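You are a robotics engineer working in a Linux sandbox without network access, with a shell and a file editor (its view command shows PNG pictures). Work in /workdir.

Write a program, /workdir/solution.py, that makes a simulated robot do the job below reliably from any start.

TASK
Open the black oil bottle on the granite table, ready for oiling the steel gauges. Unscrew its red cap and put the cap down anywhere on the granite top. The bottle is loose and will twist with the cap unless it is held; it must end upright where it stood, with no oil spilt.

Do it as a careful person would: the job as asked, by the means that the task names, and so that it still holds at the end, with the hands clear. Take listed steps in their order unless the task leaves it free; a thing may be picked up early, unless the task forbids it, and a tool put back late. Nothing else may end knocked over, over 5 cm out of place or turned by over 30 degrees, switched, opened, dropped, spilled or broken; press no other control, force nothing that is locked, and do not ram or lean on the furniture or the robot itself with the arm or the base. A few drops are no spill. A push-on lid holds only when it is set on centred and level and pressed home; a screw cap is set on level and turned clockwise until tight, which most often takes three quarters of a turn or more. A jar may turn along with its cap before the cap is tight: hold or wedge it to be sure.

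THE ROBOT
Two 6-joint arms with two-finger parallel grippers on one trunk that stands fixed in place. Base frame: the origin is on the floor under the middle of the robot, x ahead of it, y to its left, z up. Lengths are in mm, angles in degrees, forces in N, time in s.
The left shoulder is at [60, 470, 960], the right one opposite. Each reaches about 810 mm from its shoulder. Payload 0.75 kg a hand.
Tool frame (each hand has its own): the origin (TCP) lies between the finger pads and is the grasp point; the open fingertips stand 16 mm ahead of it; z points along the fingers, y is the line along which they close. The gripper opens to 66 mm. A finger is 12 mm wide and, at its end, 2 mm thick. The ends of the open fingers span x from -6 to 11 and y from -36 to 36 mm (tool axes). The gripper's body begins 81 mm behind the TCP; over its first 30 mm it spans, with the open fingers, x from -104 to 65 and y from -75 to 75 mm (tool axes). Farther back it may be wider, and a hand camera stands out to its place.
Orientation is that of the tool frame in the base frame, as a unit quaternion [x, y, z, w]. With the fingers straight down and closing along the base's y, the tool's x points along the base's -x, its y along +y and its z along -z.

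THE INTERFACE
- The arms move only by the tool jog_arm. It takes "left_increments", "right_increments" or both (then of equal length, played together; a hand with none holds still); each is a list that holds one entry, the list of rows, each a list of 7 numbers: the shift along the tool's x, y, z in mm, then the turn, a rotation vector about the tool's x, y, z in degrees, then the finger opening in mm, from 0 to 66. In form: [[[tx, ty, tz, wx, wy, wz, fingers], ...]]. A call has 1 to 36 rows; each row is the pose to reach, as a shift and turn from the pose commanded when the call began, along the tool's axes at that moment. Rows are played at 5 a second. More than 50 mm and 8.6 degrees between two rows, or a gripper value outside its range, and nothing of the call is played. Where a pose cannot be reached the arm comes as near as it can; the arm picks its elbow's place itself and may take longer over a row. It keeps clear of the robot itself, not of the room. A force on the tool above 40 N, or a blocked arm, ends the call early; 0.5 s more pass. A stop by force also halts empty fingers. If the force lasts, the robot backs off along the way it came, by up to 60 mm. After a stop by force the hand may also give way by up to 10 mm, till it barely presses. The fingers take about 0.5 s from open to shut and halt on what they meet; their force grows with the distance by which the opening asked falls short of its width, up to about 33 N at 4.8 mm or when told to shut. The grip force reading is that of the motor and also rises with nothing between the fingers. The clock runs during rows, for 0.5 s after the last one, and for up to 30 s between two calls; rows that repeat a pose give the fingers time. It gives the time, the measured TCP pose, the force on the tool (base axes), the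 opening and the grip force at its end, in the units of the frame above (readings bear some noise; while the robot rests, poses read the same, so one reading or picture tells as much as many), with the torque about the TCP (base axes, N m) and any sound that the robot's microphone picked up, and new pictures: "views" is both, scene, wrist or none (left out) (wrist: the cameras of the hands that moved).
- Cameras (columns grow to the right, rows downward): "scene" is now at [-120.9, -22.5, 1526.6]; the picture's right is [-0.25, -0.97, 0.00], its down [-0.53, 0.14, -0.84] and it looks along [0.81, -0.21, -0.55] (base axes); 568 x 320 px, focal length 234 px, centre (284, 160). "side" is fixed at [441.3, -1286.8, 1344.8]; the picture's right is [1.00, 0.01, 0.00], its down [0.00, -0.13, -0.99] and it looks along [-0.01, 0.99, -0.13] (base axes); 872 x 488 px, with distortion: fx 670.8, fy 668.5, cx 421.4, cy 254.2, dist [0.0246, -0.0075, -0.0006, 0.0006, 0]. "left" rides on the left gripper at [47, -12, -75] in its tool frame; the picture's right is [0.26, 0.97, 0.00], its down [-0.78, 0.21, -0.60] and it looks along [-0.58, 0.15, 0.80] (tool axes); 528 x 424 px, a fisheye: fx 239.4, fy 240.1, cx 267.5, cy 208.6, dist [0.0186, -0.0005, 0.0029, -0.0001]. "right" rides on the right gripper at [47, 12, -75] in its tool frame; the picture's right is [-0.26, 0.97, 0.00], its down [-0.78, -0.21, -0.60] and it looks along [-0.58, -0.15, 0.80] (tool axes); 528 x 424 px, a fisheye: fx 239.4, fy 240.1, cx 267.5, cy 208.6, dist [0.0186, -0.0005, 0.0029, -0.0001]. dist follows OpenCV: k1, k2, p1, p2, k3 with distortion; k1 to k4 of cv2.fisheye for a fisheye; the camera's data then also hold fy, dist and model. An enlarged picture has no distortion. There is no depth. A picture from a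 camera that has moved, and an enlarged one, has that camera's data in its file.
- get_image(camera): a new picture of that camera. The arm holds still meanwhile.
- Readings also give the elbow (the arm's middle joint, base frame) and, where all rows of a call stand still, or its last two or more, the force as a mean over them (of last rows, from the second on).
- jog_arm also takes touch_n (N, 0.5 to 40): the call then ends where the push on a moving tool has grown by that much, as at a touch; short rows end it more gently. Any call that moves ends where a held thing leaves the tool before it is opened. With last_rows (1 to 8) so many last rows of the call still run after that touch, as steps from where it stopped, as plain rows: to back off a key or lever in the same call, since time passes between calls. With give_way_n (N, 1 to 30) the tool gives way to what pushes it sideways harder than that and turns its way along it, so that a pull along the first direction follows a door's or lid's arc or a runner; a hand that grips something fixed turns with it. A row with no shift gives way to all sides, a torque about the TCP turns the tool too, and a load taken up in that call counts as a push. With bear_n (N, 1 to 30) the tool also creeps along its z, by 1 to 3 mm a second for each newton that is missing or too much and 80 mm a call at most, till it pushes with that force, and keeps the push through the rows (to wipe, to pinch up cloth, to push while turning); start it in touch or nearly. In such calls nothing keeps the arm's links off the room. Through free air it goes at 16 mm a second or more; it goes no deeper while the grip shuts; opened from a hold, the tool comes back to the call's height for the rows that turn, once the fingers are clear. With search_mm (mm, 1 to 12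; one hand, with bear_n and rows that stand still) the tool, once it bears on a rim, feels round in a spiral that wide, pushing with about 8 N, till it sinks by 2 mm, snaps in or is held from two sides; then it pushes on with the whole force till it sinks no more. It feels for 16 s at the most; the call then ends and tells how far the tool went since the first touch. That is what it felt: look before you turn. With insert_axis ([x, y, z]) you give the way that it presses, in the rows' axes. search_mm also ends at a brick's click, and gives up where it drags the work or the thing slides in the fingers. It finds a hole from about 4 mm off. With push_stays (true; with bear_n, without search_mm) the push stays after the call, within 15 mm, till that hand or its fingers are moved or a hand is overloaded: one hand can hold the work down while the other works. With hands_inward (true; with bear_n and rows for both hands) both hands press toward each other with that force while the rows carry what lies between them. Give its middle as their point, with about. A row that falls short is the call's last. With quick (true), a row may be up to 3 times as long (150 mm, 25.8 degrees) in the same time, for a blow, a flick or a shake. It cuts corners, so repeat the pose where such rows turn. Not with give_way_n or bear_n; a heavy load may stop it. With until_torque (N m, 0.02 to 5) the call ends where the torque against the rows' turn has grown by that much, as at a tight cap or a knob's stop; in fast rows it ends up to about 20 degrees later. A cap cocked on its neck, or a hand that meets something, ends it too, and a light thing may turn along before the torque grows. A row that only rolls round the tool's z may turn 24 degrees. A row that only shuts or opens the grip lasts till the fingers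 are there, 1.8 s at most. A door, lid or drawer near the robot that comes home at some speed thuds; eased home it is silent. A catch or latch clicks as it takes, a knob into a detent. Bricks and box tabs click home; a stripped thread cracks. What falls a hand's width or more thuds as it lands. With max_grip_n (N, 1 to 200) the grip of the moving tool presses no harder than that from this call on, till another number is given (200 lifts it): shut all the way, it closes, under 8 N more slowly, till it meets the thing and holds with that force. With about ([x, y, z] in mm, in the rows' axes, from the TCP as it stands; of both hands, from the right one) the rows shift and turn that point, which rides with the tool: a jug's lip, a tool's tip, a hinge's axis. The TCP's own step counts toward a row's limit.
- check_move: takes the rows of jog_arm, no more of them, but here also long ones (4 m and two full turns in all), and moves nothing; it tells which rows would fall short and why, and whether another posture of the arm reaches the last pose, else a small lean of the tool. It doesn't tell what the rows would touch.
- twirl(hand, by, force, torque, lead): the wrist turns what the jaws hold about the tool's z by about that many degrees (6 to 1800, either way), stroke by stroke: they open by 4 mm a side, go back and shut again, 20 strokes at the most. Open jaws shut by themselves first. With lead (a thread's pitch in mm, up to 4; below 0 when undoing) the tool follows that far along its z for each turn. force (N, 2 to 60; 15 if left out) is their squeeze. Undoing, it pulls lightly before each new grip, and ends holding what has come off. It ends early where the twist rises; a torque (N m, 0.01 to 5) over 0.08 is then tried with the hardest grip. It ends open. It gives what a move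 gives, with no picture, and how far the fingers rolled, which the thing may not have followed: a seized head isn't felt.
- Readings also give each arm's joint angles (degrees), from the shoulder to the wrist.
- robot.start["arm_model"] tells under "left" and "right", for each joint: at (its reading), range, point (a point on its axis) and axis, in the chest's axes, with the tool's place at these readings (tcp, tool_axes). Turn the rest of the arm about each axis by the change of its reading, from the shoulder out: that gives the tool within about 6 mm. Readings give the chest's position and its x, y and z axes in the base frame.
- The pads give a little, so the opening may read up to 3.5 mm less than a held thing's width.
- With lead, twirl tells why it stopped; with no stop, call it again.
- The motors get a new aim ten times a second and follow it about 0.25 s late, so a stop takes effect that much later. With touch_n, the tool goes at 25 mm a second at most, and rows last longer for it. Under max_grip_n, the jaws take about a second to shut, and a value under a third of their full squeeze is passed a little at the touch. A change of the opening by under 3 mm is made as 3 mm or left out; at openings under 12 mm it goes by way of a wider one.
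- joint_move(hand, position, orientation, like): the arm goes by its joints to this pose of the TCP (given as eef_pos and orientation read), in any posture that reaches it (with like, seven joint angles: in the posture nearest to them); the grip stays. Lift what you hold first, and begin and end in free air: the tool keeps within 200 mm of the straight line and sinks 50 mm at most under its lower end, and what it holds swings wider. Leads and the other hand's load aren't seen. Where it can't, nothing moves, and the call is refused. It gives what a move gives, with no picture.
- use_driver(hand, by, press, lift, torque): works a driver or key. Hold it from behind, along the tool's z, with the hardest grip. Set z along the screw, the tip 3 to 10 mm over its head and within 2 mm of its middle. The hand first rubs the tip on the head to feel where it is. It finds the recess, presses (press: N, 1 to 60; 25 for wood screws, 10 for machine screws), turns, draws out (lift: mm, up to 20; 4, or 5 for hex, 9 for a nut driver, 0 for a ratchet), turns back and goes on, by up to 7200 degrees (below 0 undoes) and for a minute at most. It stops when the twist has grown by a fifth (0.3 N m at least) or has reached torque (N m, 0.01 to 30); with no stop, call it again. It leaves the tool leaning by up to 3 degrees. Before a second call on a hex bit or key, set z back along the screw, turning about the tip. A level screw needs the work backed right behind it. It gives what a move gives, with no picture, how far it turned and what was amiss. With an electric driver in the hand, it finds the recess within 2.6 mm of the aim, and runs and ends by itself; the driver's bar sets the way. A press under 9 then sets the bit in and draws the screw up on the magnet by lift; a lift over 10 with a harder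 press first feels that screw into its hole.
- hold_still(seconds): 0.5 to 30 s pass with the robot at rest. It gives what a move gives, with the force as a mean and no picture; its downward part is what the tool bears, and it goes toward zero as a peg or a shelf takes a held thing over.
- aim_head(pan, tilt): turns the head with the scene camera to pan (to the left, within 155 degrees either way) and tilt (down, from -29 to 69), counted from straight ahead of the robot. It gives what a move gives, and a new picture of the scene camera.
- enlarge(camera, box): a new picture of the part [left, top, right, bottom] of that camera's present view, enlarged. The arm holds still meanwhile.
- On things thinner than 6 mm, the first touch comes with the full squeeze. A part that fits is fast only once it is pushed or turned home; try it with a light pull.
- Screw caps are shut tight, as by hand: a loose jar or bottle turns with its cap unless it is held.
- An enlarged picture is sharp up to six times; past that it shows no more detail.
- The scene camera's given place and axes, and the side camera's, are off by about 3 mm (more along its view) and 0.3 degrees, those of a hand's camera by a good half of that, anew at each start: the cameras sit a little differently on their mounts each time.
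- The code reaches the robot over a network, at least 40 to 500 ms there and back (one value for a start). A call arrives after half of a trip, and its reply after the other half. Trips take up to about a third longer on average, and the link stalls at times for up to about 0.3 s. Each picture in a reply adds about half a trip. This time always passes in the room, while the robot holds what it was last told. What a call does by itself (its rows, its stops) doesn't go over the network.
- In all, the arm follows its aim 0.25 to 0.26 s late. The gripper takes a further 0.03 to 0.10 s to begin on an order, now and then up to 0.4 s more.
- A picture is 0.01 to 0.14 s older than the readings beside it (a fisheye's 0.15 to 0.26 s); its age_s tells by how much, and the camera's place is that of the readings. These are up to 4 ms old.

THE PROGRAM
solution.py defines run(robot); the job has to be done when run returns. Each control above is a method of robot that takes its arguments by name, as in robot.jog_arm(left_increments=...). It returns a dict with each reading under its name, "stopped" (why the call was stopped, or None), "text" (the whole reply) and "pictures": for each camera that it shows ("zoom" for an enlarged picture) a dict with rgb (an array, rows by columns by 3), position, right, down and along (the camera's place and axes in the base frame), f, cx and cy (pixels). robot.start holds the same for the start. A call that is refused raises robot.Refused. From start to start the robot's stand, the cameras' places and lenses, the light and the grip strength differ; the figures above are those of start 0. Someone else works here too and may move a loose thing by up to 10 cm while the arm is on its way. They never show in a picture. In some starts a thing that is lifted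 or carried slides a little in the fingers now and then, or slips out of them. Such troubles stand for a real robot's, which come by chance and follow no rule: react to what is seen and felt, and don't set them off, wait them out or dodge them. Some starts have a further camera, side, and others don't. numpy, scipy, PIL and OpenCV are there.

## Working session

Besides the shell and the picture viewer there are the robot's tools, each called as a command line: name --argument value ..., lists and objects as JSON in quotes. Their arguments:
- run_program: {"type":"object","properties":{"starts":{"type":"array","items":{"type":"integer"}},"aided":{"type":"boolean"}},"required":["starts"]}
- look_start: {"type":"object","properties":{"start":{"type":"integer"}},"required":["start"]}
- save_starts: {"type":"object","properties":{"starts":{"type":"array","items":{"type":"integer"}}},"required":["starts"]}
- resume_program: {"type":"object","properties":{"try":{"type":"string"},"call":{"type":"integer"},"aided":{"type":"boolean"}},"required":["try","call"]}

Start 0 reads:
time_s: 0.0
left_eef_pos: [298.1, 192.5, 1210.5]
left_orientation: [0.0, 1.0, 0.004, -0.002]
left_contact_force: [-1.2, -0.2, -0.8]
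left_wrist_torque: [-0.04, -0.05, 0.01]
left_opening: 66.0
left_grasp_force: 0.1
left_joint angles: [49.4, 11.8, 0.0, 44.0, -0.1, 124.8, 49.3]
left_elbow: [137.9, 378.9, 1242.1]
right_eef_pos: [300.4, -470.6, 1158.5]
right_orientation: [0.001, 1.0, -0.001, -0.003]
right_contact_force: [0.4, 0.0, -0.2]
right_wrist_torque: [-0.02, 0.02, 0.0]
right_opening: 66.0
right_grasp_force: 0.0
right_joint angles: [-0.1, -19.3, 0.0, 90.7, -0.1, 108.9, 0.0]
right_elbow: [16.9, -470.1, 1262.9]
chest position: [-0.0, -0.1, 960.0]
chest axes: [[1.0, 0.0, 0.0], [0.0, 1.0, 0.0], [0.0, 0.0, 1.0]]
head pan, tilt: [-14.6, 33.2]
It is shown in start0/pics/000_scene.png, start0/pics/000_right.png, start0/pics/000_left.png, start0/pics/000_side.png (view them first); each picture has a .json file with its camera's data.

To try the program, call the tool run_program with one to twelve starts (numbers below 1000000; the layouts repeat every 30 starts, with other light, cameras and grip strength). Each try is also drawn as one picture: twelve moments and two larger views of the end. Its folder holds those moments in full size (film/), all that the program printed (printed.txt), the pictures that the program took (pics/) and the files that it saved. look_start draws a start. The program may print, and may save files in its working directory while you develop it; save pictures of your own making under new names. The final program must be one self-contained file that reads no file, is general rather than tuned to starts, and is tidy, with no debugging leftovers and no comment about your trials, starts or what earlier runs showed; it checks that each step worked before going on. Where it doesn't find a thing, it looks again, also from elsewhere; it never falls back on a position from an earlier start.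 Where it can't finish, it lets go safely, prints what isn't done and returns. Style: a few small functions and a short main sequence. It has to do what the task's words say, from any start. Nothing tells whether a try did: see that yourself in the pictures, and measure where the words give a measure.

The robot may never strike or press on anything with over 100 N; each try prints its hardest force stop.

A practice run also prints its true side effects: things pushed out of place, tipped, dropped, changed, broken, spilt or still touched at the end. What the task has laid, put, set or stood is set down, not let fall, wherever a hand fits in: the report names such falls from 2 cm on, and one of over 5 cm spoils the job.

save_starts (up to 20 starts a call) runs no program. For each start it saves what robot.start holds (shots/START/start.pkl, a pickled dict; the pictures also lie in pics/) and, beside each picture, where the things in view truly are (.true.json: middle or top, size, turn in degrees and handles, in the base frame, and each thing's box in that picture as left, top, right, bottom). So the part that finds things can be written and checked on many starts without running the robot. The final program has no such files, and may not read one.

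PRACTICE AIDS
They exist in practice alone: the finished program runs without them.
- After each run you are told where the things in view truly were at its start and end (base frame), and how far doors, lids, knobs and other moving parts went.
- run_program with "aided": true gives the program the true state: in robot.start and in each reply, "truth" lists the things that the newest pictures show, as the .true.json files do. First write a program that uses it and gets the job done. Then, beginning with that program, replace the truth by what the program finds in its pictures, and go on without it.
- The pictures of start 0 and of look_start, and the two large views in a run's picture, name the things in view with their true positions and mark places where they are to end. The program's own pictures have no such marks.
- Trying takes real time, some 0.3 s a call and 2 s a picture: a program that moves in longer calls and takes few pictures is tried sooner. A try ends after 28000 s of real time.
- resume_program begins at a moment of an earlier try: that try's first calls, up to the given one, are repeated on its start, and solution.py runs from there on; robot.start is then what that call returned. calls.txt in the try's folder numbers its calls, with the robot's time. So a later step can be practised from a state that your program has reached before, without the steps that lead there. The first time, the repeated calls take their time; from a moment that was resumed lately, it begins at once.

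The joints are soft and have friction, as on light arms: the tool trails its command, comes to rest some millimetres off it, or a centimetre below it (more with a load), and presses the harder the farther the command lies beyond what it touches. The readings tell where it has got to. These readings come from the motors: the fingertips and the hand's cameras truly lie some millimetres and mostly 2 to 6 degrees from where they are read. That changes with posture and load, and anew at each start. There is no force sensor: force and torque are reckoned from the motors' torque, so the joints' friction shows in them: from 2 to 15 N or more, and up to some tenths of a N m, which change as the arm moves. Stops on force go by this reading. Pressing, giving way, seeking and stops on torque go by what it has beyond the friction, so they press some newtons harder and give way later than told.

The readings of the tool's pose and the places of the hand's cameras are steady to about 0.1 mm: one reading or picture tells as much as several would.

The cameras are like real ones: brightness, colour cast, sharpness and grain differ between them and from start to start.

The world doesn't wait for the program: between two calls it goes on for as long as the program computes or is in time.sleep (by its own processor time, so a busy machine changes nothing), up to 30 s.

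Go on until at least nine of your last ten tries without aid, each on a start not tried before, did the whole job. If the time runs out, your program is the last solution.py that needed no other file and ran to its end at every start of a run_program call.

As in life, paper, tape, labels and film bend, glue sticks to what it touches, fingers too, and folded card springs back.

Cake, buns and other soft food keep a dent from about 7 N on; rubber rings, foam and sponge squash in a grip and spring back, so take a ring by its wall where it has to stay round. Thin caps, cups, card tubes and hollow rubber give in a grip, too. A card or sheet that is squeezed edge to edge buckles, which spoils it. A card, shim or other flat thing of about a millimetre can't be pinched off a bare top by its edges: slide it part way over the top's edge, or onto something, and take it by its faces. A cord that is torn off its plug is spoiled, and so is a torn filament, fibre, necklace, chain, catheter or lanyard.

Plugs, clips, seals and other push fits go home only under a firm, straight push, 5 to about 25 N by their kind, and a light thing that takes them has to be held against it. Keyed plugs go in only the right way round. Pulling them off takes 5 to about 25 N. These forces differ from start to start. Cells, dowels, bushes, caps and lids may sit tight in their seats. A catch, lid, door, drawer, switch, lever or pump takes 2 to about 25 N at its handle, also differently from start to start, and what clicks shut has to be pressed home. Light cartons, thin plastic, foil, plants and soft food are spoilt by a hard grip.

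```bash
cd /workdir; ls -laR . | head -50; cat start0/pics/*.json; nproc; python3 -c "import cv2, scipy, numpy; print(cv2.__version__, scipy.__version__, numpy.__version__)"
```

```text
.:
total 16
drwxr-xr-x  4 agent agent 4096 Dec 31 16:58 .
drwxr-xr-x 22 root  root  4096 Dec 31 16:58 ..
drwxr-xr-x  2 agent agent 4096 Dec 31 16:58 pics
drwxr-xr-x  3 agent agent 4096 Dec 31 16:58 start0

./pics:
total 8
drwxr-xr-x 2 agent agent 4096 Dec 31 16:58 .
drwxr-xr-x 4 agent agent 4096 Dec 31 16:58 ..

./start0:
total 12
drwxr-xr-x 3 agent agent 4096 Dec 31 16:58 .
drwxr-xr-x 4 agent agent 4096 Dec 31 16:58 ..
drwxr-xr-x 2 agent agent 4096 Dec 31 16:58 pics

./start0/pics:
total 1392
drwxr-xr-x 2 agent agent   4096 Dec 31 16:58 .
drwxr-xr-x 3 agent agent   4096 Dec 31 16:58 ..
-rw-r--r-- 1 agent agent    273 Jan  1  1970 000_left.json
-rw-r--r-- 1 agent agent 296557 Jan  1  1970 000_left.png
-rw-r--r-- 1 agent agent    274 Jan  1  1970 000_right.json
-rw-r--r-- 1 agent agent 311316 Jan  1  1970 000_right.png
-rw-r--r-- 1 agent agent    198 Jan  1  1970 000_scene.json
-rw-r--r-- 1 agent agent 253595 Jan  1  1970 000_scene.png
-rw-r--r-- 1 agent agent    271 Jan  1  1970 000_side.json
-rw-r--r-- 1 agent agent 531749 Jan  1  1970 000_side.png
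{"position": [250.8, 179.3, 1286.2], "right": [-0.2566, 0.9664, 0.0117], "down": [0.7787, 0.1997, 0.5948], "along": [0.5726, 0.1617, -0.8038], "f": 239.4, "cx": 267.5, "cy": 208.6, "fy": 240.1, "dist": [0.0186, -0.0005, 0.0029, -0.0001], "model": "fisheye", "age_s": 0.238}{"position": [253.9, -458.0, 1235.6], "right": [0.257, 0.9664, -0.0007], "down": [0.7789, -0.2067, 0.5921], "along": [0.5721, -0.1527, -0.806], "f": 239.4, "cx": 267.5, "cy": 208.6, "fy": 240.1, "dist": [0.0186, -0.0005, 0.0029, -0.0001], "model": "fisheye", "age_s": 0.214}{"position": [-120.9, -22.5, 1526.6], "right": [-0.2528, -0.9675, 0.0], "down": [-0.5298, 0.1384, -0.8367], "along": [0.8096, -0.2115, -0.5476], "f": 234.1, "cx": 284.0, "cy": 160.0, "age_s": 0.094}{"position": [441.3, -1286.8, 1344.8], "right": [1.0, 0.005, 0.0], "down": [0.0006, -0.1275, -0.9918], "along": [-0.005, 0.9918, -0.1275], "f": 670.8, "cx": 421.4, "cy": 254.2, "fy": 668.5, "dist": [0.0246, -0.0075, -0.0006, 0.0006, 0], "model": "radial", "age_s": 0.091}2
4.12.0 1.16.1 2.3.5
```

View /workdir/start0/pics/000_scene.png

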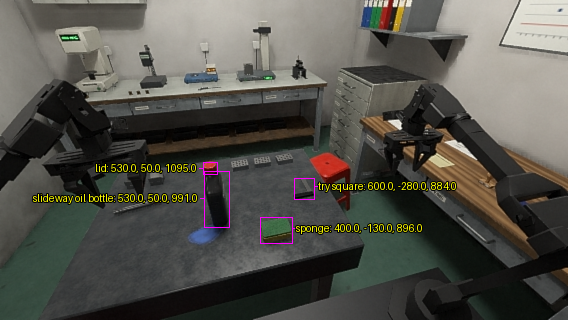

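View /workdir/start0/pics/000_right.png

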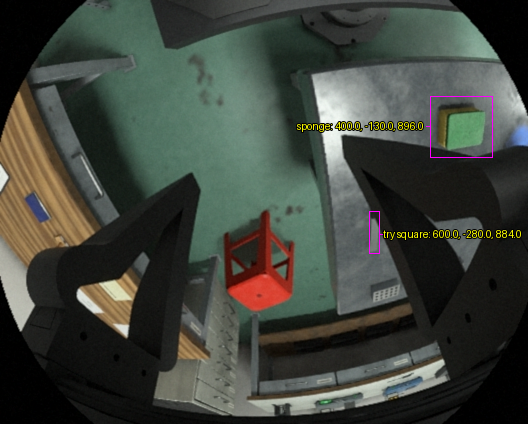

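View /workdir/start0/pics/000_left.png

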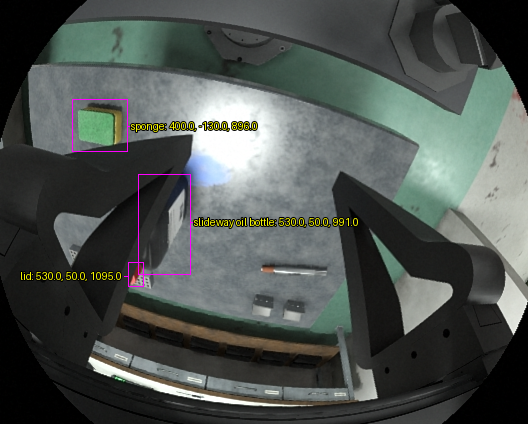

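View /workdir/start0/pics/000_side.png

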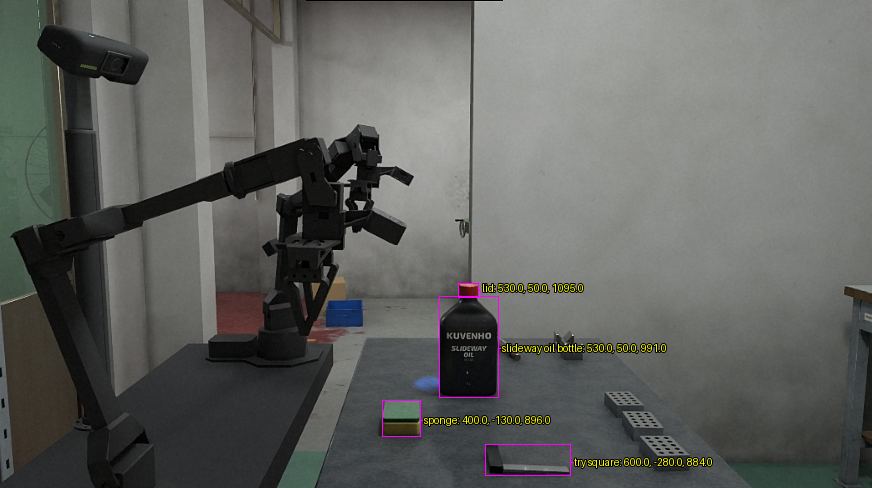

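save_starts --starts '[0,1,2,3,4,5,6,7,8,9,10,11,12,13,14,15,16,17,18,19]'

```text
shots/0: start.pkl, pics/000_scene.true.json, pics/000_right.true.json, pics/000_left.true.json, pics/000_side.true.json
shots/1: start.pkl, pics/000_scene.true.json, pics/000_right.true.json, pics/000_left.true.json, pics/000_side.true.json
shots/2: start.pkl, pics/000_scene.true.json, pics/000_right.true.json, pics/000_left.true.json, pics/000_side.true.json
shots/3: start.pkl, pics/000_scene.true.json, pics/000_right.true.json, pics/000_left.true.json, pics/000_side.true.json
shots/4: start.pkl, pics/000_scene.true.json, pics/000_right.true.json, pics/000_left.true.json, pics/000_side.true.json
shots/5: start.pkl, pics/000_scene.true.json, pics/000_right.true.json, pics/000_left.true.json, pics/000_side.true.json
shots/6: start.pkl, pics/000_scene.true.json, pics/000_right.true.json, pics/000_left.true.json, pics/000_side.true.json
shots/7: start.pkl, pics/000_scene.true.json, pics/000_right.true.json, pics/000_left.true.json, pics/000_side.true.json
shots/8: start.pkl, pics/000_scene.true.json, pics/000_right.true.json, pics/000_left.true.json, pics/000_side.true.json
shots/9: start.pkl, pics/000_scene.true.json, pics/000_right.true.json, pics/000_left.true.json, pics/000_side.true.json
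shots/10: start.pkl, pics/000_scene.true.json, pics/000_right.true.json, pics/000_left.true.json, pics/000_side.true.json
shots/11: start.pkl, pics/000_scene.true.json, pics/000_right.true.json, pics/000_left.true.json, pics/000_side.true.json
shots/12: start.pkl, pics/000_scene.true.json, pics/000_right.true.json, pics/000_left.true.json, pics/000_side.true.json
shots/13: start.pkl, pics/000_scene.true.json, pics/000_right.true.json, pics/000_left.true.json, pics/000_side.true.json
shots/14: start.pkl, pics/000_scene.true.json, pics/000_right.true.json, pics/000_left.true.json, pics/000_side.true.json
shots/15: start.pkl, pics/000_scene.true.json, pics/000_right.true.json, pics/000_left.true.json, pics/000_side.true.json
shots/16: start.pkl, pics/000_scene.true.json, pics/000_right.true.json, pics/000_left.true.json, pics/000_side.true.json
shots/17: start.pkl, pics/000_scene.true.json, pics/000_right.true.json, pics/000_left.true.json, pics/000_side.true.json
shots/18: start.pkl, pics/000_scene.true.json, pics/000_right.true.json, pics/000_left.true.json, pics/000_side.true.json
shots/19: start.pkl, pics/000_scene.true.json, pics/000_right.true.json, pics/000_left.true.json, pics/000_side.true.json
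```

save_starts --starts '[20,21,22,23,24,25,26,27,28,29,30,31,32,33,34,35,36,37,38,39]'

```text
shots/20: start.pkl, pics/000_scene.true.json, pics/000_right.true.json, pics/000_left.true.json, pics/000_side.true.json
shots/21: start.pkl, pics/000_scene.true.json, pics/000_right.true.json, pics/000_left.true.json, pics/000_side.true.json
shots/22: start.pkl, pics/000_scene.true.json, pics/000_right.true.json, pics/000_left.true.json, pics/000_side.true.json
shots/23: start.pkl, pics/000_scene.true.json, pics/000_right.true.json, pics/000_left.true.json, pics/000_side.true.json
shots/24: start.pkl, pics/000_scene.true.json, pics/000_right.true.json, pics/000_left.true.json, pics/000_side.true.json
shots/25: start.pkl, pics/000_scene.true.json, pics/000_right.true.json, pics/000_left.true.json, pics/000_side.true.json
shots/26: start.pkl, pics/000_scene.true.json, pics/000_right.true.json, pics/000_left.true.json, pics/000_side.true.json
shots/27: start.pkl, pics/000_scene.true.json, pics/000_right.true.json, pics/000_left.true.json, pics/000_side.true.json
shots/28: start.pkl, pics/000_scene.true.json, pics/000_right.true.json, pics/000_left.true.json, pics/000_side.true.json
shots/29: start.pkl, pics/000_scene.true.json, pics/000_right.true.json, pics/000_left.true.json, pics/000_side.true.json
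shots/30: start.pkl, pics/000_scene.true.json, pics/000_right.true.json, pics/000_left.true.json, pics/000_side.true.json
shots/31: start.pkl, pics/000_scene.true.json, pics/000_right.true.json, pics/000_left.true.json, pics/000_side.true.json
shots/32: start.pkl, pics/000_scene.true.json, pics/000_right.true.json, pics/000_left.true.json, pics/000_side.true.json
shots/33: start.pkl, pics/000_scene.true.json, pics/000_right.true.json, pics/000_left.true.json, pics/000_side.true.json
shots/34: start.pkl, pics/000_scene.true.json, pics/000_right.true.json, pics/000_left.true.json, pics/000_side.true.json
shots/35: start.pkl, pics/000_scene.true.json, pics/000_right.true.json, pics/000_left.true.json, pics/000_side.true.json
shots/36: start.pkl, pics/000_scene.true.json, pics/000_right.true.json, pics/000_left.true.json, pics/000_side.true.json
shots/37: start.pkl, pics/000_scene.true.json, pics/000_right.true.json, pics/000_left.true.json, pics/000_side.true.json
shots/38: start.pkl, pics/000_scene.true.json, pics/000_right.true.json, pics/000_left.true.json, pics/000_side.true.json
shots/39: start.pkl, pics/000_scene.true.json, pics/000_right.true.json, pics/000_left.true.json, pics/000_side.true.json
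```

```bash
cd /workdir; ls shots/0 shots/0/pics; cat shots/0/pics/000_scene.true.json; echo; python3 -c "
import pickle
s=pickle.load(open('shots/0/start.pkl','rb'))
for k,v in s.items():
    if k=='pictures':
        for c,p in v.items(): print(c,{a:(b if a!='rgb' else b.shape) for a,b in p.items()})
    else: print(k,repr(v))
"
```

```text
shots/0:
pics
start.pkl

shots/0/pics:
000_left.json
000_left.png
000_left.true.json
000_right.json
000_right.png
000_right.true.json
000_scene.json
000_scene.png
000_scene.true.json
000_side.json
000_side.png
000_side.true.json
{"time_s": 0.0, "things": [{"name": "slideway oil bottle", "centre": [530.0, 50.0, 991.0], "size": [117.0, 58.0, 223.0], "yaw": 0.0, "tilt": 0, "foot_top_z": [880.0, 1103.0], "box": [204, 171, 229, 227]}, {"name": "lid", "centre": [530.0, 50.0, 1095.0], "size": [40.0, 40.0, 22.0], "yaw": 0.0, "tilt": 0, "foot_top_z": [1084.0, 1106.0], "box": [203, 162, 217, 174]}, {"name": "try square", "centre": [600.0, -280.0, 884.0], "size": [80.0, 120.0, 12.0], "yaw": -90.0, "tilt": 2, "foot_top_z": [876.0, 893.0], "box": [294, 178, 314, 199]}, {"name": "sponge", "centre": [400.0, -130.0, 896.0], "corners": [[430.0, -175.0, 883.0], [430.0, -85.0, 883.0], [370.0, -85.0, 883.0], [370.0, -175.0, 909.0]], "top_z": 912.0, "box": [260, 217, 292, 243]}]}
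stopped None
text 'time_s: 0.0\nleft_eef_pos: [298.1, 192.5, 1210.5]\nleft_orientation: [0.0, 1.0, 0.004, -0.002]\nleft_contact_force: [-1.2, -0.2, -0.8]\nleft_wrist_torque: [-0.04, -0.05, 0.01]\nleft_opening: 66.0\nleft_grasp_force: 0.1\nleft_joint angles: [49.4, 11.8, 0.0, 44.0, -0.1, 124.8, 49.3]\nleft_elbow: [137.9, 378.9, 1242.1]\nright_eef_pos: [300.4, -470.6, 1158.5]\nright_orientation: [0.001, 1.0, -0.001, -0.003]\nright_contact_force: [0.4, 0.0, -0.2]\nright_wrist_torque: [-0.02, 0.02, 0.0]\nright_opening: 66.0\nright_grasp_force: 0.0\nright_joint angles: [-0.1, -19.3, 0.0, 90.7, -0.1, 108.9, 0.0]\nright_elbow: [16.9, -470.1, 1262.9]\nchest position: [-0.0, -0.1, 960.0]\nchest axes: [[1.0, 0.0, 0.0], [0.0, 1.0, 0.0], [0.0, 0.0, 1.0]]\nhead pan, tilt: [-14.6, 33.2]'
time_s 0.0
left_eef_pos [298.1, 192.5, 1210.5]
left_orientation [0.0, 1.0, 0.004, -0.002]
left_contact_force [-1.2, -0.2, -0.8]
left_wrist_torque [-0.04, -0.05, 0.01]
left_opening 66.0
left_grasp_force 0.1
left_joint angles [49.4, 11.8, 0.0, 44.0, -0.1, 124.8, 49.3]
left_elbow [137.9, 378.9, 1242.1]
right_eef_pos [300.4, -470.6, 1158.5]
right_orientation [0.001, 1.0, -0.001, -0.003]
right_contact_force [0.4, 0.0, -0.2]
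right_wrist_torque [-0.02, 0.02, 0.0]
right_opening 66.0
right_grasp_force 0.0
right_joint angles [-0.1, -19.3, 0.0, 90.7, -0.1, 108.9, 0.0]
right_elbow [16.9, -470.1, 1262.9]
chest position [-0.0, -0.1, 960.0]
chest axes [[1.0, 0.0, 0.0], [0.0, 1.0, 0.0], [0.0, 0.0, 1.0]]
head pan, tilt [-14.6, 33.2]
scene {'position': array([-120.9,  -22.5, 1526.6]), 'right': array([-0.2528, -0.9675,  0.    ]), 'down': array([-0.5298,  0.1384, -0.8367]), 'along': array([ 0.8096, -0.2115, -0.5476]), 'f': 234.1, 'cx': 284.0, 'cy': 160.0, 'age_s': 0.094, 'rgb': (320, 568, 3)}
right {'position': array([ 253.9, -458. , 1235.6]), 'right': array([ 2.570e-01,  9.664e-01, -7.000e-04]), 'down': array([ 0.7789, -0.2067,  0.5921]), 'along': array([ 0.5721, -0.1527, -0.806 ]), 'f': 239.4, 'cx': 267.5, 'cy': 208.6, 'fy': 240.1, 'dist': array([ 0.0186, -0.0005,  0.0029, -0.0001]), 'model': 'fisheye', 'age_s': 0.214, 'rgb': (424, 528, 3)}
left {'position': array([ 250.8,  179.3, 1286.2]), 'right': array([-0.2566,  0.9664,  0.0117]), 'down': array([0.7787, 0.1997, 0.5948]), 'along': array([ 0.5726,  0.1617, -0.8038]), 'f': 239.4, 'cx': 267.5, 'cy': 208.6, 'fy': 240.1, 'dist': array([ 0.0186, -0.0005,  0.0029, -0.0001]), 'model': 'fisheye', 'age_s': 0.238, 'rgb': (424, 528, 3)}
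side {'position': array([  441.3, -1286.8,  1344.8]), 'right': array([1.   , 0.005, 0.   ]), 'down': array([ 6.000e-04, -1.275e-01, -9.918e-01]), 'along': array([-0.005 ,  0.9918, -0.1275]), 'f': 670.8, 'cx': 421.4, 'cy': 254.2, 'fy': 668.5, 'dist': array([ 0.0246, -0.0075, -0.0006,  0.0006,  0.    ]), 'model': 'radial', 'age_s': 0.091, 'rgb': (488, 872, 3)}
arm_model {'left': {'at': [49.42, 11.77, 0.0, 44.04, -0.06, 124.78, 49.32], 'range': [[-175.0, 175.0], [-104.0, 70.0], [0.0, 0.0], [2.0, 178.0], [-175.0, 175.0], [-105.0, 126.0], [-175.0, 175.0]], 'point': [[60.0, 470.0, -48.0], [60.0, 470.0, 0.0], [60.0, 470.0, 0.0], [137.7, 379.3, 281.5], [245.3, 253.6, 393.9], [299.2, 190.8, 450.1], [298.5, 191.7, 345.4]], 'axis': [[0.0, 0.0, -1.0], [0.7595, 0.6505, 0.0], [0.0, 0.0, 0.0], [0.7595, 0.6505, 0.0], [-0.5381, 0.6282, -0.5619], [0.7591, 0.651, 0.0009], [0.006, -0.0084, 0.9999]], 'slides': [False, False, False, False, False, False, False], 'tcp': [298.0, 192.5, 250.4], 'tool_axes': [[-1.0, 0.0003, 0.0052], [0.0004, 1.0, 0.0084], [-0.0052, 0.0084, -1.0]]}, 'right': {'at': [-0.08, -19.28, 0.0, 90.74, -0.1, 108.9, -0.03], 'range': [[-175.0, 175.0], [-104.0, 70.0], [0.0, 0.0], [2.0, 178.0], [-175.0, 175.0], [-105.0, 126.0], [-175.0, 175.0]], 'point': [[60.0, -470.0, -48.1], [60.0, -470.0, 0.0], [60.0, -470.0, 0.0], [17.2, -469.9, 302.8], [206.8, -470.2, 366.4], [301.6, -470.3, 398.2], [300.9, -470.5, 293.5]], 'axis': [[0.0, 0.0, 1.0], [0.0014, 1.0, 0.0], [0.0, 0.0, 0.0], [0.0014, 1.0, 0.0], [0.9481, -0.0013, 0.3179], [0.0019, 1.0, -0.0016], [-0.0064, -0.0016, -1.0]], 'slides': [False, False, False, False, False, False, False], 'tcp': [300.4, -470.6, 198.5], 'tool_axes': [[-1.0, 0.0022, 0.0056], [0.0022, 1.0, -0.0016], [-0.0056, -0.0016, -1.0]]}}
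```

```bash
cd /workdir; python3 -c "
import pickle,json,glob
for i in range(40):
    s=pickle.load(open(f'shots/{i}/start.pkl','rb'))
    T={}
    for f in glob.glob(f'shots/{i}/pics/*.true.json'):
        for t in json.load(open(f))['things']: T[t['name']]=t
    b=T.get('slideway oil bottle'); l=T.get('lid')
    print(i,list(s['pictures']),b and (b['centre'],b['size'],b['yaw'],b['foot_top_z']),l and (l['centre'],l['size']), s['head pan, tilt'], s['pictures']['scene']['position'], s['pictures']['scene']['f'])
    print('     ',[(k,v['centre']) for k,v in T.items() if k not in('lid','slideway oil bottle')], s['left_eef_pos'], s['right_eef_pos'], s['chest position'])
"
python3 -c "
from PIL import Image
for k in range(2):
  W=Image.new('RGB',(568*3,320*5))
  for j in range(15):
    W.paste(Image.open(f'shots/{k*15+j}/pics/000_scene.png'),((j%3)*568,(j//3)*320))
  W.save(f'pics/m{k}.png')
"
```

```text
0 ['scene', 'right', 'left', 'side'] ([530.0, 50.0, 991.0], [117.0, 58.0, 223.0], 0.0, [880.0, 1103.0]) ([530.0, 50.0, 1095.0], [40.0, 40.0, 22.0]) [-14.6, 33.2] [-120.9  -22.5 1526.6] 234.1
      [('try square', [600.0, -280.0, 884.0]), ('sponge', [400.0, -130.0, 896.0])] [298.1, 192.5, 1210.5] [300.4, -470.6, 1158.5] [-0.0, -0.1, 960.0]
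1 ['scene', 'right', 'left', 'side'] ([580.0, 50.0, 991.0], [117.0, 58.0, 223.0], 0.0, [880.0, 1103.0]) ([580.0, 50.0, 1095.0], [40.0, 40.0, 22.0]) [1.5, 27.5] [-115.7    2.5 1535.6] 195.7
      [] [303.0, 183.6, 1209.2] [300.6, -470.6, 1158.3] [0.0, 0.0, 960.2]
2 ['scene', 'right', 'left', 'side'] ([580.0, 0.0, 991.0], [117.0, 58.0, 223.0], 0.0, [880.0, 1103.0]) None [12.2, 42.5] [-125.6   17.5 1512.6] 201.0
      [('sponge', [450.0, -180.0, 896.0]), ('try square', [650.0, -330.0, 884.0])] [300.6, 470.5, 1158.0] [300.5, -470.1, 1158.4] [-0.1, 0.0, 959.9]
3 ['scene', 'right', 'left', 'side'] ([530.0, 50.0, 991.0], [117.0, 58.0, 223.0], 0.0, [880.0, 1103.0]) ([530.0, 50.0, 1095.0], [40.0, 40.0, 22.0]) [-3.0, 41.1] [-122.8   -4.5 1514.8] 194.2
      [('try square', [600.0, -280.0, 884.0]), ('sponge', [400.0, -130.0, 896.0])] [302.6, 185.7, 1209.8] [300.4, -469.9, 1158.4] [0.1, 0.1, 959.9]
4 ['scene', 'right', 'left', 'side'] ([580.0, 50.0, 991.0], [117.0, 58.0, 223.0], 0.0, [880.0, 1103.0]) ([580.0, 50.0, 1095.0], [40.0, 40.0, 22.0]) [7.3, 42.5] [-124.4   10.6 1512.7] 256.6
      [] [298.0, 192.9, 1210.1] [300.7, -470.0, 1158.4] [0.0, -0.1, 960.1]
5 ['scene', 'right', 'left', 'side'] ([580.0, 0.0, 991.0], [117.0, 58.0, 223.0], 0.0, [880.0, 1103.0]) None [5.9, 48.0] [-128.5    8.2 1504.9] 215.4
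      [('sponge', [450.0, -180.0, 896.0]), ('try square', [650.0, -330.0, 884.0])] [300.6, 469.8, 1158.1] [300.6, -470.0, 1158.3] [-0.1, -0.0, 960.0]
6 ['scene', 'right', 'left', 'side'] ([530.0, 50.0, 991.0], [117.0, 58.0, 223.0], 0.0, [880.0, 1103.0]) None [11.1, 34.4] [-120.3   17.  1524.8] 208.0
      [('try square', [600.0, -280.0, 884.0]), ('sponge', [400.0, -130.0, 896.0])] [300.3, 469.7, 1157.8] [300.4, -470.3, 1158.5] [0.1, 0.2, 960.1]
7 ['scene', 'right', 'left', 'side'] ([580.0, 50.0, 991.0], [117.0, 58.0, 223.0], 0.0, [880.0, 1103.0]) None [-8.8, 29.0] [-117.2  -13.8 1533.2] 195.9
      [] [300.6, 469.8, 1157.9] [300.6, -469.8, 1158.7] [-0.1, -0.0, 959.9]
8 ['scene', 'right', 'left', 'side'] ([580.0, 0.0, 991.0], [117.0, 58.0, 223.0], 0.0, [880.0, 1103.0]) None [-8.8, 37.0] [-121.   -13.3 1520.8] 215.7
      [('sponge', [450.0, -180.0, 896.0]), ('try square', [650.0, -330.0, 884.0])] [300.3, 470.3, 1158.2] [300.7, -470.2, 1158.4] [0.0, -0.1, 960.0]
9 ['scene', 'right', 'left', 'side'] ([530.0, 50.0, 991.0], [117.0, 58.0, 223.0], 0.0, [880.0, 1103.0]) None [4.2, 38.7] [-121.3    6.4 1518.2] 214.9
      [('try square', [600.0, -280.0, 884.0]), ('sponge', [400.0, -130.0, 896.0])] [300.4, 470.3, 1158.1] [300.7, -469.9, 1158.8] [-0.1, -0.0, 960.3]
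10 ['scene', 'right', 'left', 'side'] ([580.0, 50.0, 991.0], [117.0, 58.0, 223.0], 0.0, [880.0, 1103.0]) None [22.8, 37.8] [-127.3   33.4 1519.6] 225.9
      [] [299.9, 469.8, 1157.9] [300.7, -470.6, 1157.8] [0.1, 0.2, 960.0]
11 ['scene', 'right', 'left', 'side'] ([580.0, 0.0, 991.0], [117.0, 58.0, 223.0], 0.0, [880.0, 1103.0]) None [16.3, 44.7] [-128.7   22.8 1509.5] 209.4
      [('sponge', [450.0, -180.0, 896.0]), ('try square', [650.0, -330.0, 884.0])] [300.5, 470.3, 1158.0] [300.4, -470.6, 1158.0] [-0.2, 0.0, 959.9]
12 ['scene', 'right', 'left', 'side'] ([580.0, 50.0, 991.0], [117.0, 58.0, 223.0], 0.0, [880.0, 1103.0]) None [9.8, 43.0] [-125.3   14.1 1511.9] 192.4
      [] [300.3, 469.7, 1157.5] [300.7, -470.1, 1158.3] [0.0, 0.0, 959.9]
13 ['scene', 'right', 'left', 'side'] ([580.0, 0.0, 991.0], [117.0, 58.0, 223.0], 0.0, [880.0, 1103.0]) None [-12.7, 27.5] [-117.9  -20.  1535.7] 198.2
      [('sponge', [450.0, -180.0, 896.0]), ('try square', [650.0, -330.0, 884.0])] [300.4, 469.6, 1158.0] [300.4, -470.1, 1158.5] [0.1, -0.1, 960.1]
14 ['scene', 'right', 'left', 'side'] ([580.0, 0.0, 991.0], [117.0, 58.0, 223.0], 0.0, [880.0, 1103.0]) None [6.8, 35.0] [-119.5   10.3 1523.9] 259.0
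      [('sponge', [450.0, -180.0, 896.0]), ('try square', [650.0, -330.0, 884.0])] [300.2, 470.3, 1158.3] [300.3, -470.1, 1158.6] [0.0, -0.1, 960.1]
15 ['scene', 'right', 'left', 'side'] ([580.0, 0.0, 991.0], [117.0, 58.0, 223.0], 0.0, [880.0, 1103.0]) None [20.1, 37.4] [-125.6   29.9 1520.3] 262.2
      [('sponge', [450.0, -180.0, 896.0]), ('try square', [650.0, -330.0, 884.0])] [300.1, 470.5, 1157.7] [300.4, -470.2, 1158.4] [0.1, 0.0, 960.1]
16 ['scene', 'right', 'left', 'side'] ([580.0, 0.0, 991.0], [117.0, 58.0, 223.0], 0.0, [880.0, 1103.0]) None [-12.4, 29.4] [-118.4  -19.6 1532.6] 191.8
      [('sponge', [450.0, -180.0, 896.0]), ('try square', [650.0, -330.0, 884.0])] [300.1, 470.4, 1157.7] [300.3, -469.9, 1158.4] [-0.1, 0.1, 960.0]
17 ['scene', 'right', 'left', 'side'] ([580.0, 0.0, 991.0], [117.0, 58.0, 223.0], 0.0, [880.0, 1103.0]) None [20.8, 45.9] [-131.7   28.6 1507.7] 204.4
      [('sponge', [450.0, -180.0, 896.0]), ('try square', [650.0, -330.0, 884.0])] [300.5, 470.0, 1157.8] [300.2, -470.3, 1157.8] [-0.1, 0.1, 959.9]
18 ['scene', 'right', 'left', 'side'] ([580.0, 0.0, 991.0], [117.0, 58.0, 223.0], 0.0, [880.0, 1103.0]) None [-5.3, 28.0] [-116.2   -8.5 1534.9] 255.3
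      [('sponge', [450.0, -180.0, 896.0]), ('try square', [650.0, -330.0, 884.0])] [300.5, 469.6, 1157.8] [300.7, -470.3, 1158.3] [-0.1, 0.2, 960.1]
19 ['scene', 'right', 'left', 'side'] ([580.0, 0.0, 991.0], [117.0, 58.0, 223.0], 0.0, [880.0, 1103.0]) None [14.0, 49.0] [-131.4   18.8 1503.6] 210.9
      [('sponge', [450.0, -180.0, 896.0]), ('try square', [650.0, -330.0, 884.0])] [300.1, 469.9, 1158.3] [300.5, -469.8, 1158.6] [0.0, 0.1, 960.0]
20 ['scene', 'right', 'left', 'side'] ([580.0, 0.0, 991.0], [117.0, 58.0, 223.0], 0.0, [880.0, 1103.0]) None [-7.9, 33.0] [-118.8  -12.3 1526.9] 233.2
      [('sponge', [450.0, -180.0, 896.0]), ('try square', [650.0, -330.0, 884.0])] [300.8, 470.0, 1158.0] [301.0, -470.4, 1158.2] [-0.1, -0.1, 959.9]
21 ['scene', 'right', 'left', 'side'] ([580.0, 0.0, 991.0], [117.0, 58.0, 223.0], 0.0, [880.0, 1103.0]) None [-7.8, 39.7] [-122.6  -11.6 1516.7] 251.7
      [('sponge', [450.0, -180.0, 896.0]), ('try square', [650.0, -330.0, 884.0])] [300.0, 469.6, 1157.9] [300.3, -470.0, 1158.0] [-0.1, -0.0, 960.2]
22 ['scene', 'right', 'left', 'side'] ([580.0, 0.0, 991.0], [117.0, 58.0, 223.0], 0.0, [880.0, 1103.0]) None [-3.8, 47.0] [-127.5   -5.3 1506.3] 215.2
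      [('sponge', [450.0, -180.0, 896.0]), ('try square', [650.0, -330.0, 884.0])] [300.3, 469.9, 1157.9] [300.4, -469.7, 1158.5] [0.0, -0.2, 960.1]
23 ['scene', 'right', 'left', 'side'] ([580.0, 0.0, 991.0], [117.0, 58.0, 223.0], 0.0, [880.0, 1103.0]) None [14.5, 42.0] [-126.    20.9 1513.4] 193.5
      [('sponge', [450.0, -180.0, 896.0]), ('try square', [650.0, -330.0, 884.0])] [300.3, 470.5, 1157.6] [300.3, -469.8, 1158.1] [0.1, -0.0, 960.1]
24 ['scene', 'right', 'left', 'side'] ([580.0, 0.0, 991.0], [117.0, 58.0, 223.0], 0.0, [880.0, 1103.0]) None [-7.9, 35.9] [-120.2  -12.  1522.4] 264.3
      [('sponge', [450.0, -180.0, 896.0]), ('try square', [650.0, -330.0, 884.0])] [300.4, 470.5, 1157.6] [300.3, -469.7, 1158.1] [-0.2, -0.1, 959.9]
25 ['scene', 'right', 'left', 'side'] ([580.0, 0.0, 991.0], [117.0, 58.0, 223.0], 0.0, [880.0, 1103.0]) None [-10.3, 35.4] [-120.5  -15.8 1523.2] 196.1
      [('sponge', [450.0, -180.0, 896.0]), ('try square', [650.0, -330.0, 884.0])] [300.6, 470.5, 1157.7] [300.4, -470.0, 1158.0] [0.0, 0.2, 960.1]
26 ['scene', 'right', 'left', 'side'] ([580.0, 0.0, 991.0], [117.0, 58.0, 223.0], 0.0, [880.0, 1103.0]) None [-7.0, 43.9] [-125.5   -9.9 1510.5] 253.8
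      [('sponge', [450.0, -180.0, 896.0]), ('try square', [650.0, -330.0, 884.0])] [300.3, 470.0, 1158.5] [300.0, -470.1, 1158.4] [-0.4, -0.1, 959.8]
27 ['scene', 'right', 'left', 'side'] ([580.0, 0.0, 991.0], [117.0, 58.0, 223.0], 0.0, [880.0, 1103.0]) None [-17.3, 41.8] [-127.   -24.8 1513.6] 195.6
      [('sponge', [450.0, -180.0, 896.0]), ('try square', [650.0, -330.0, 884.0])] [300.4, 470.0, 1158.2] [300.9, -470.2, 1158.6] [-0.0, -0.2, 960.0]
28 ['scene', 'right', 'left', 'side'] ([580.0, 0.0, 991.0], [117.0, 58.0, 223.0], 0.0, [880.0, 1103.0]) None [-8.9, 27.8] [-116.9  -14.  1535.2] 202.8
      [('sponge', [450.0, -180.0, 896.0]), ('try square', [650.0, -330.0, 884.0])] [300.4, 470.2, 1158.5] [301.0, -470.2, 1158.3] [-0.1, 0.0, 960.1]
29 ['scene', 'right', 'left', 'side'] ([580.0, 0.0, 991.0], [117.0, 58.0, 223.0], 0.0, [880.0, 1103.0]) None [8.6, 38.5] [-122.    12.9 1518.6] 256.0
      [('sponge', [450.0, -180.0, 896.0]), ('try square', [650.0, -330.0, 884.0])] [300.3, 469.8, 1157.5] [300.6, -469.9, 1158.2] [-0.1, 0.2, 960.1]
30 ['scene', 'right', 'left', 'side'] ([530.0, 50.0, 991.0], [117.0, 58.0, 223.0], 0.0, [880.0, 1103.0]) None [-14.4, 43.6] [-127.1  -20.5 1511.1] 232.1
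      [('try square', [600.0, -280.0, 884.0]), ('sponge', [400.0, -130.0, 896.0])] [300.6, 470.1, 1158.3] [300.5, -470.7, 1158.4] [-0.1, -0.2, 959.9]
31 ['scene', 'right', 'left', 'side'] ([580.0, 50.0, 991.0], [117.0, 58.0, 223.0], 0.0, [880.0, 1103.0]) None [5.0, 36.3] [-120.     7.6 1521.8] 220.8
      [] [300.3, 469.9, 1158.1] [300.8, -470.7, 1158.1] [0.0, -0.1, 959.9]
32 ['scene', 'right', 'left', 'side'] ([580.0, 0.0, 991.0], [117.0, 58.0, 223.0], 0.0, [880.0, 1103.0]) None [-8.4, 34.0] [-119.4  -12.9 1525.4] 252.0
      [('sponge', [450.0, -180.0, 896.0]), ('try square', [650.0, -330.0, 884.0])] [300.4, 470.5, 1158.0] [300.3, -470.2, 1158.2] [-0.1, 0.2, 959.9]
33 ['scene', 'right', 'left', 'side'] ([530.0, 50.0, 991.0], [117.0, 58.0, 223.0], 0.0, [880.0, 1103.0]) None [9.9, 30.6] [-118.1   15.6 1530.6] 239.4
      [('try square', [600.0, -280.0, 884.0]), ('sponge', [400.0, -130.0, 896.0])] [300.1, 469.8, 1158.6] [300.4, -469.7, 1158.5] [0.1, -0.1, 960.0]
34 ['scene', 'right', 'left', 'side'] ([580.0, 50.0, 991.0], [117.0, 58.0, 223.0], 0.0, [880.0, 1103.0]) ([580.0, 50.0, 1095.0], [40.0, 40.0, 22.0]) [-6.5, 38.8] [-121.7   -9.7 1518.2] 210.3
      [] [249.7, 148.2, 1209.6] [300.8, -470.2, 1158.3] [0.0, -0.0, 960.0]
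35 ['scene', 'right', 'left', 'side'] ([580.0, 0.0, 991.0], [117.0, 58.0, 223.0], 0.0, [880.0, 1103.0]) None [-18.5, 47.0] [-131.4  -25.3 1506.3] 194.6
      [('sponge', [450.0, -180.0, 896.0]), ('try square', [650.0, -330.0, 884.0])] [300.8, 470.5, 1158.1] [300.6, -470.2, 1158.2] [-0.2, -0.1, 960.1]
36 ['scene', 'right', 'left', 'side'] ([530.0, 50.0, 991.0], [117.0, 58.0, 223.0], 0.0, [880.0, 1103.0]) ([530.0, 50.0, 1095.0], [40.0, 40.0, 22.0]) [18.8, 35.8] [-124.1   28.3 1522.7] 262.3
      [('try square', [600.0, -280.0, 884.0]), ('sponge', [400.0, -130.0, 896.0])] [248.9, 148.5, 1209.5] [300.3, -470.2, 1158.6] [-0.1, 0.0, 960.0]
37 ['scene', 'right', 'left', 'side'] ([580.0, 50.0, 991.0], [117.0, 58.0, 223.0], 0.0, [880.0, 1103.0]) None [-17.8, 43.5] [-128.4  -25.1 1511.2] 225.2
      [] [300.3, 469.8, 1157.9] [300.4, -469.9, 1158.6] [0.1, -0.0, 960.1]
38 ['scene', 'right', 'left', 'side'] ([580.0, 0.0, 991.0], [117.0, 58.0, 223.0], 0.0, [880.0, 1103.0]) None [20.6, 41.1] [-128.1   29.7 1514.7] 208.3
      [('sponge', [450.0, -180.0, 896.0]), ('try square', [650.0, -330.0, 884.0])] [300.3, 470.3, 1158.4] [300.6, -470.1, 1158.3] [-0.1, 0.1, 960.0]
39 ['scene', 'right', 'left', 'side'] ([530.0, 50.0, 991.0], [117.0, 58.0, 223.0], 0.0, [880.0, 1103.0]) ([530.0, 50.0, 1095.0], [40.0, 40.0, 22.0]) [12.9, 44.6] [-127.4   18.2 1509.6] 245.4
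      [('try square', [600.0, -280.0, 884.0]), ('sponge', [400.0, -130.0, 896.0])] [297.0, 194.1, 1210.6] [300.6, -470.1, 1158.6] [-0.2, -0.1, 960.0]
```

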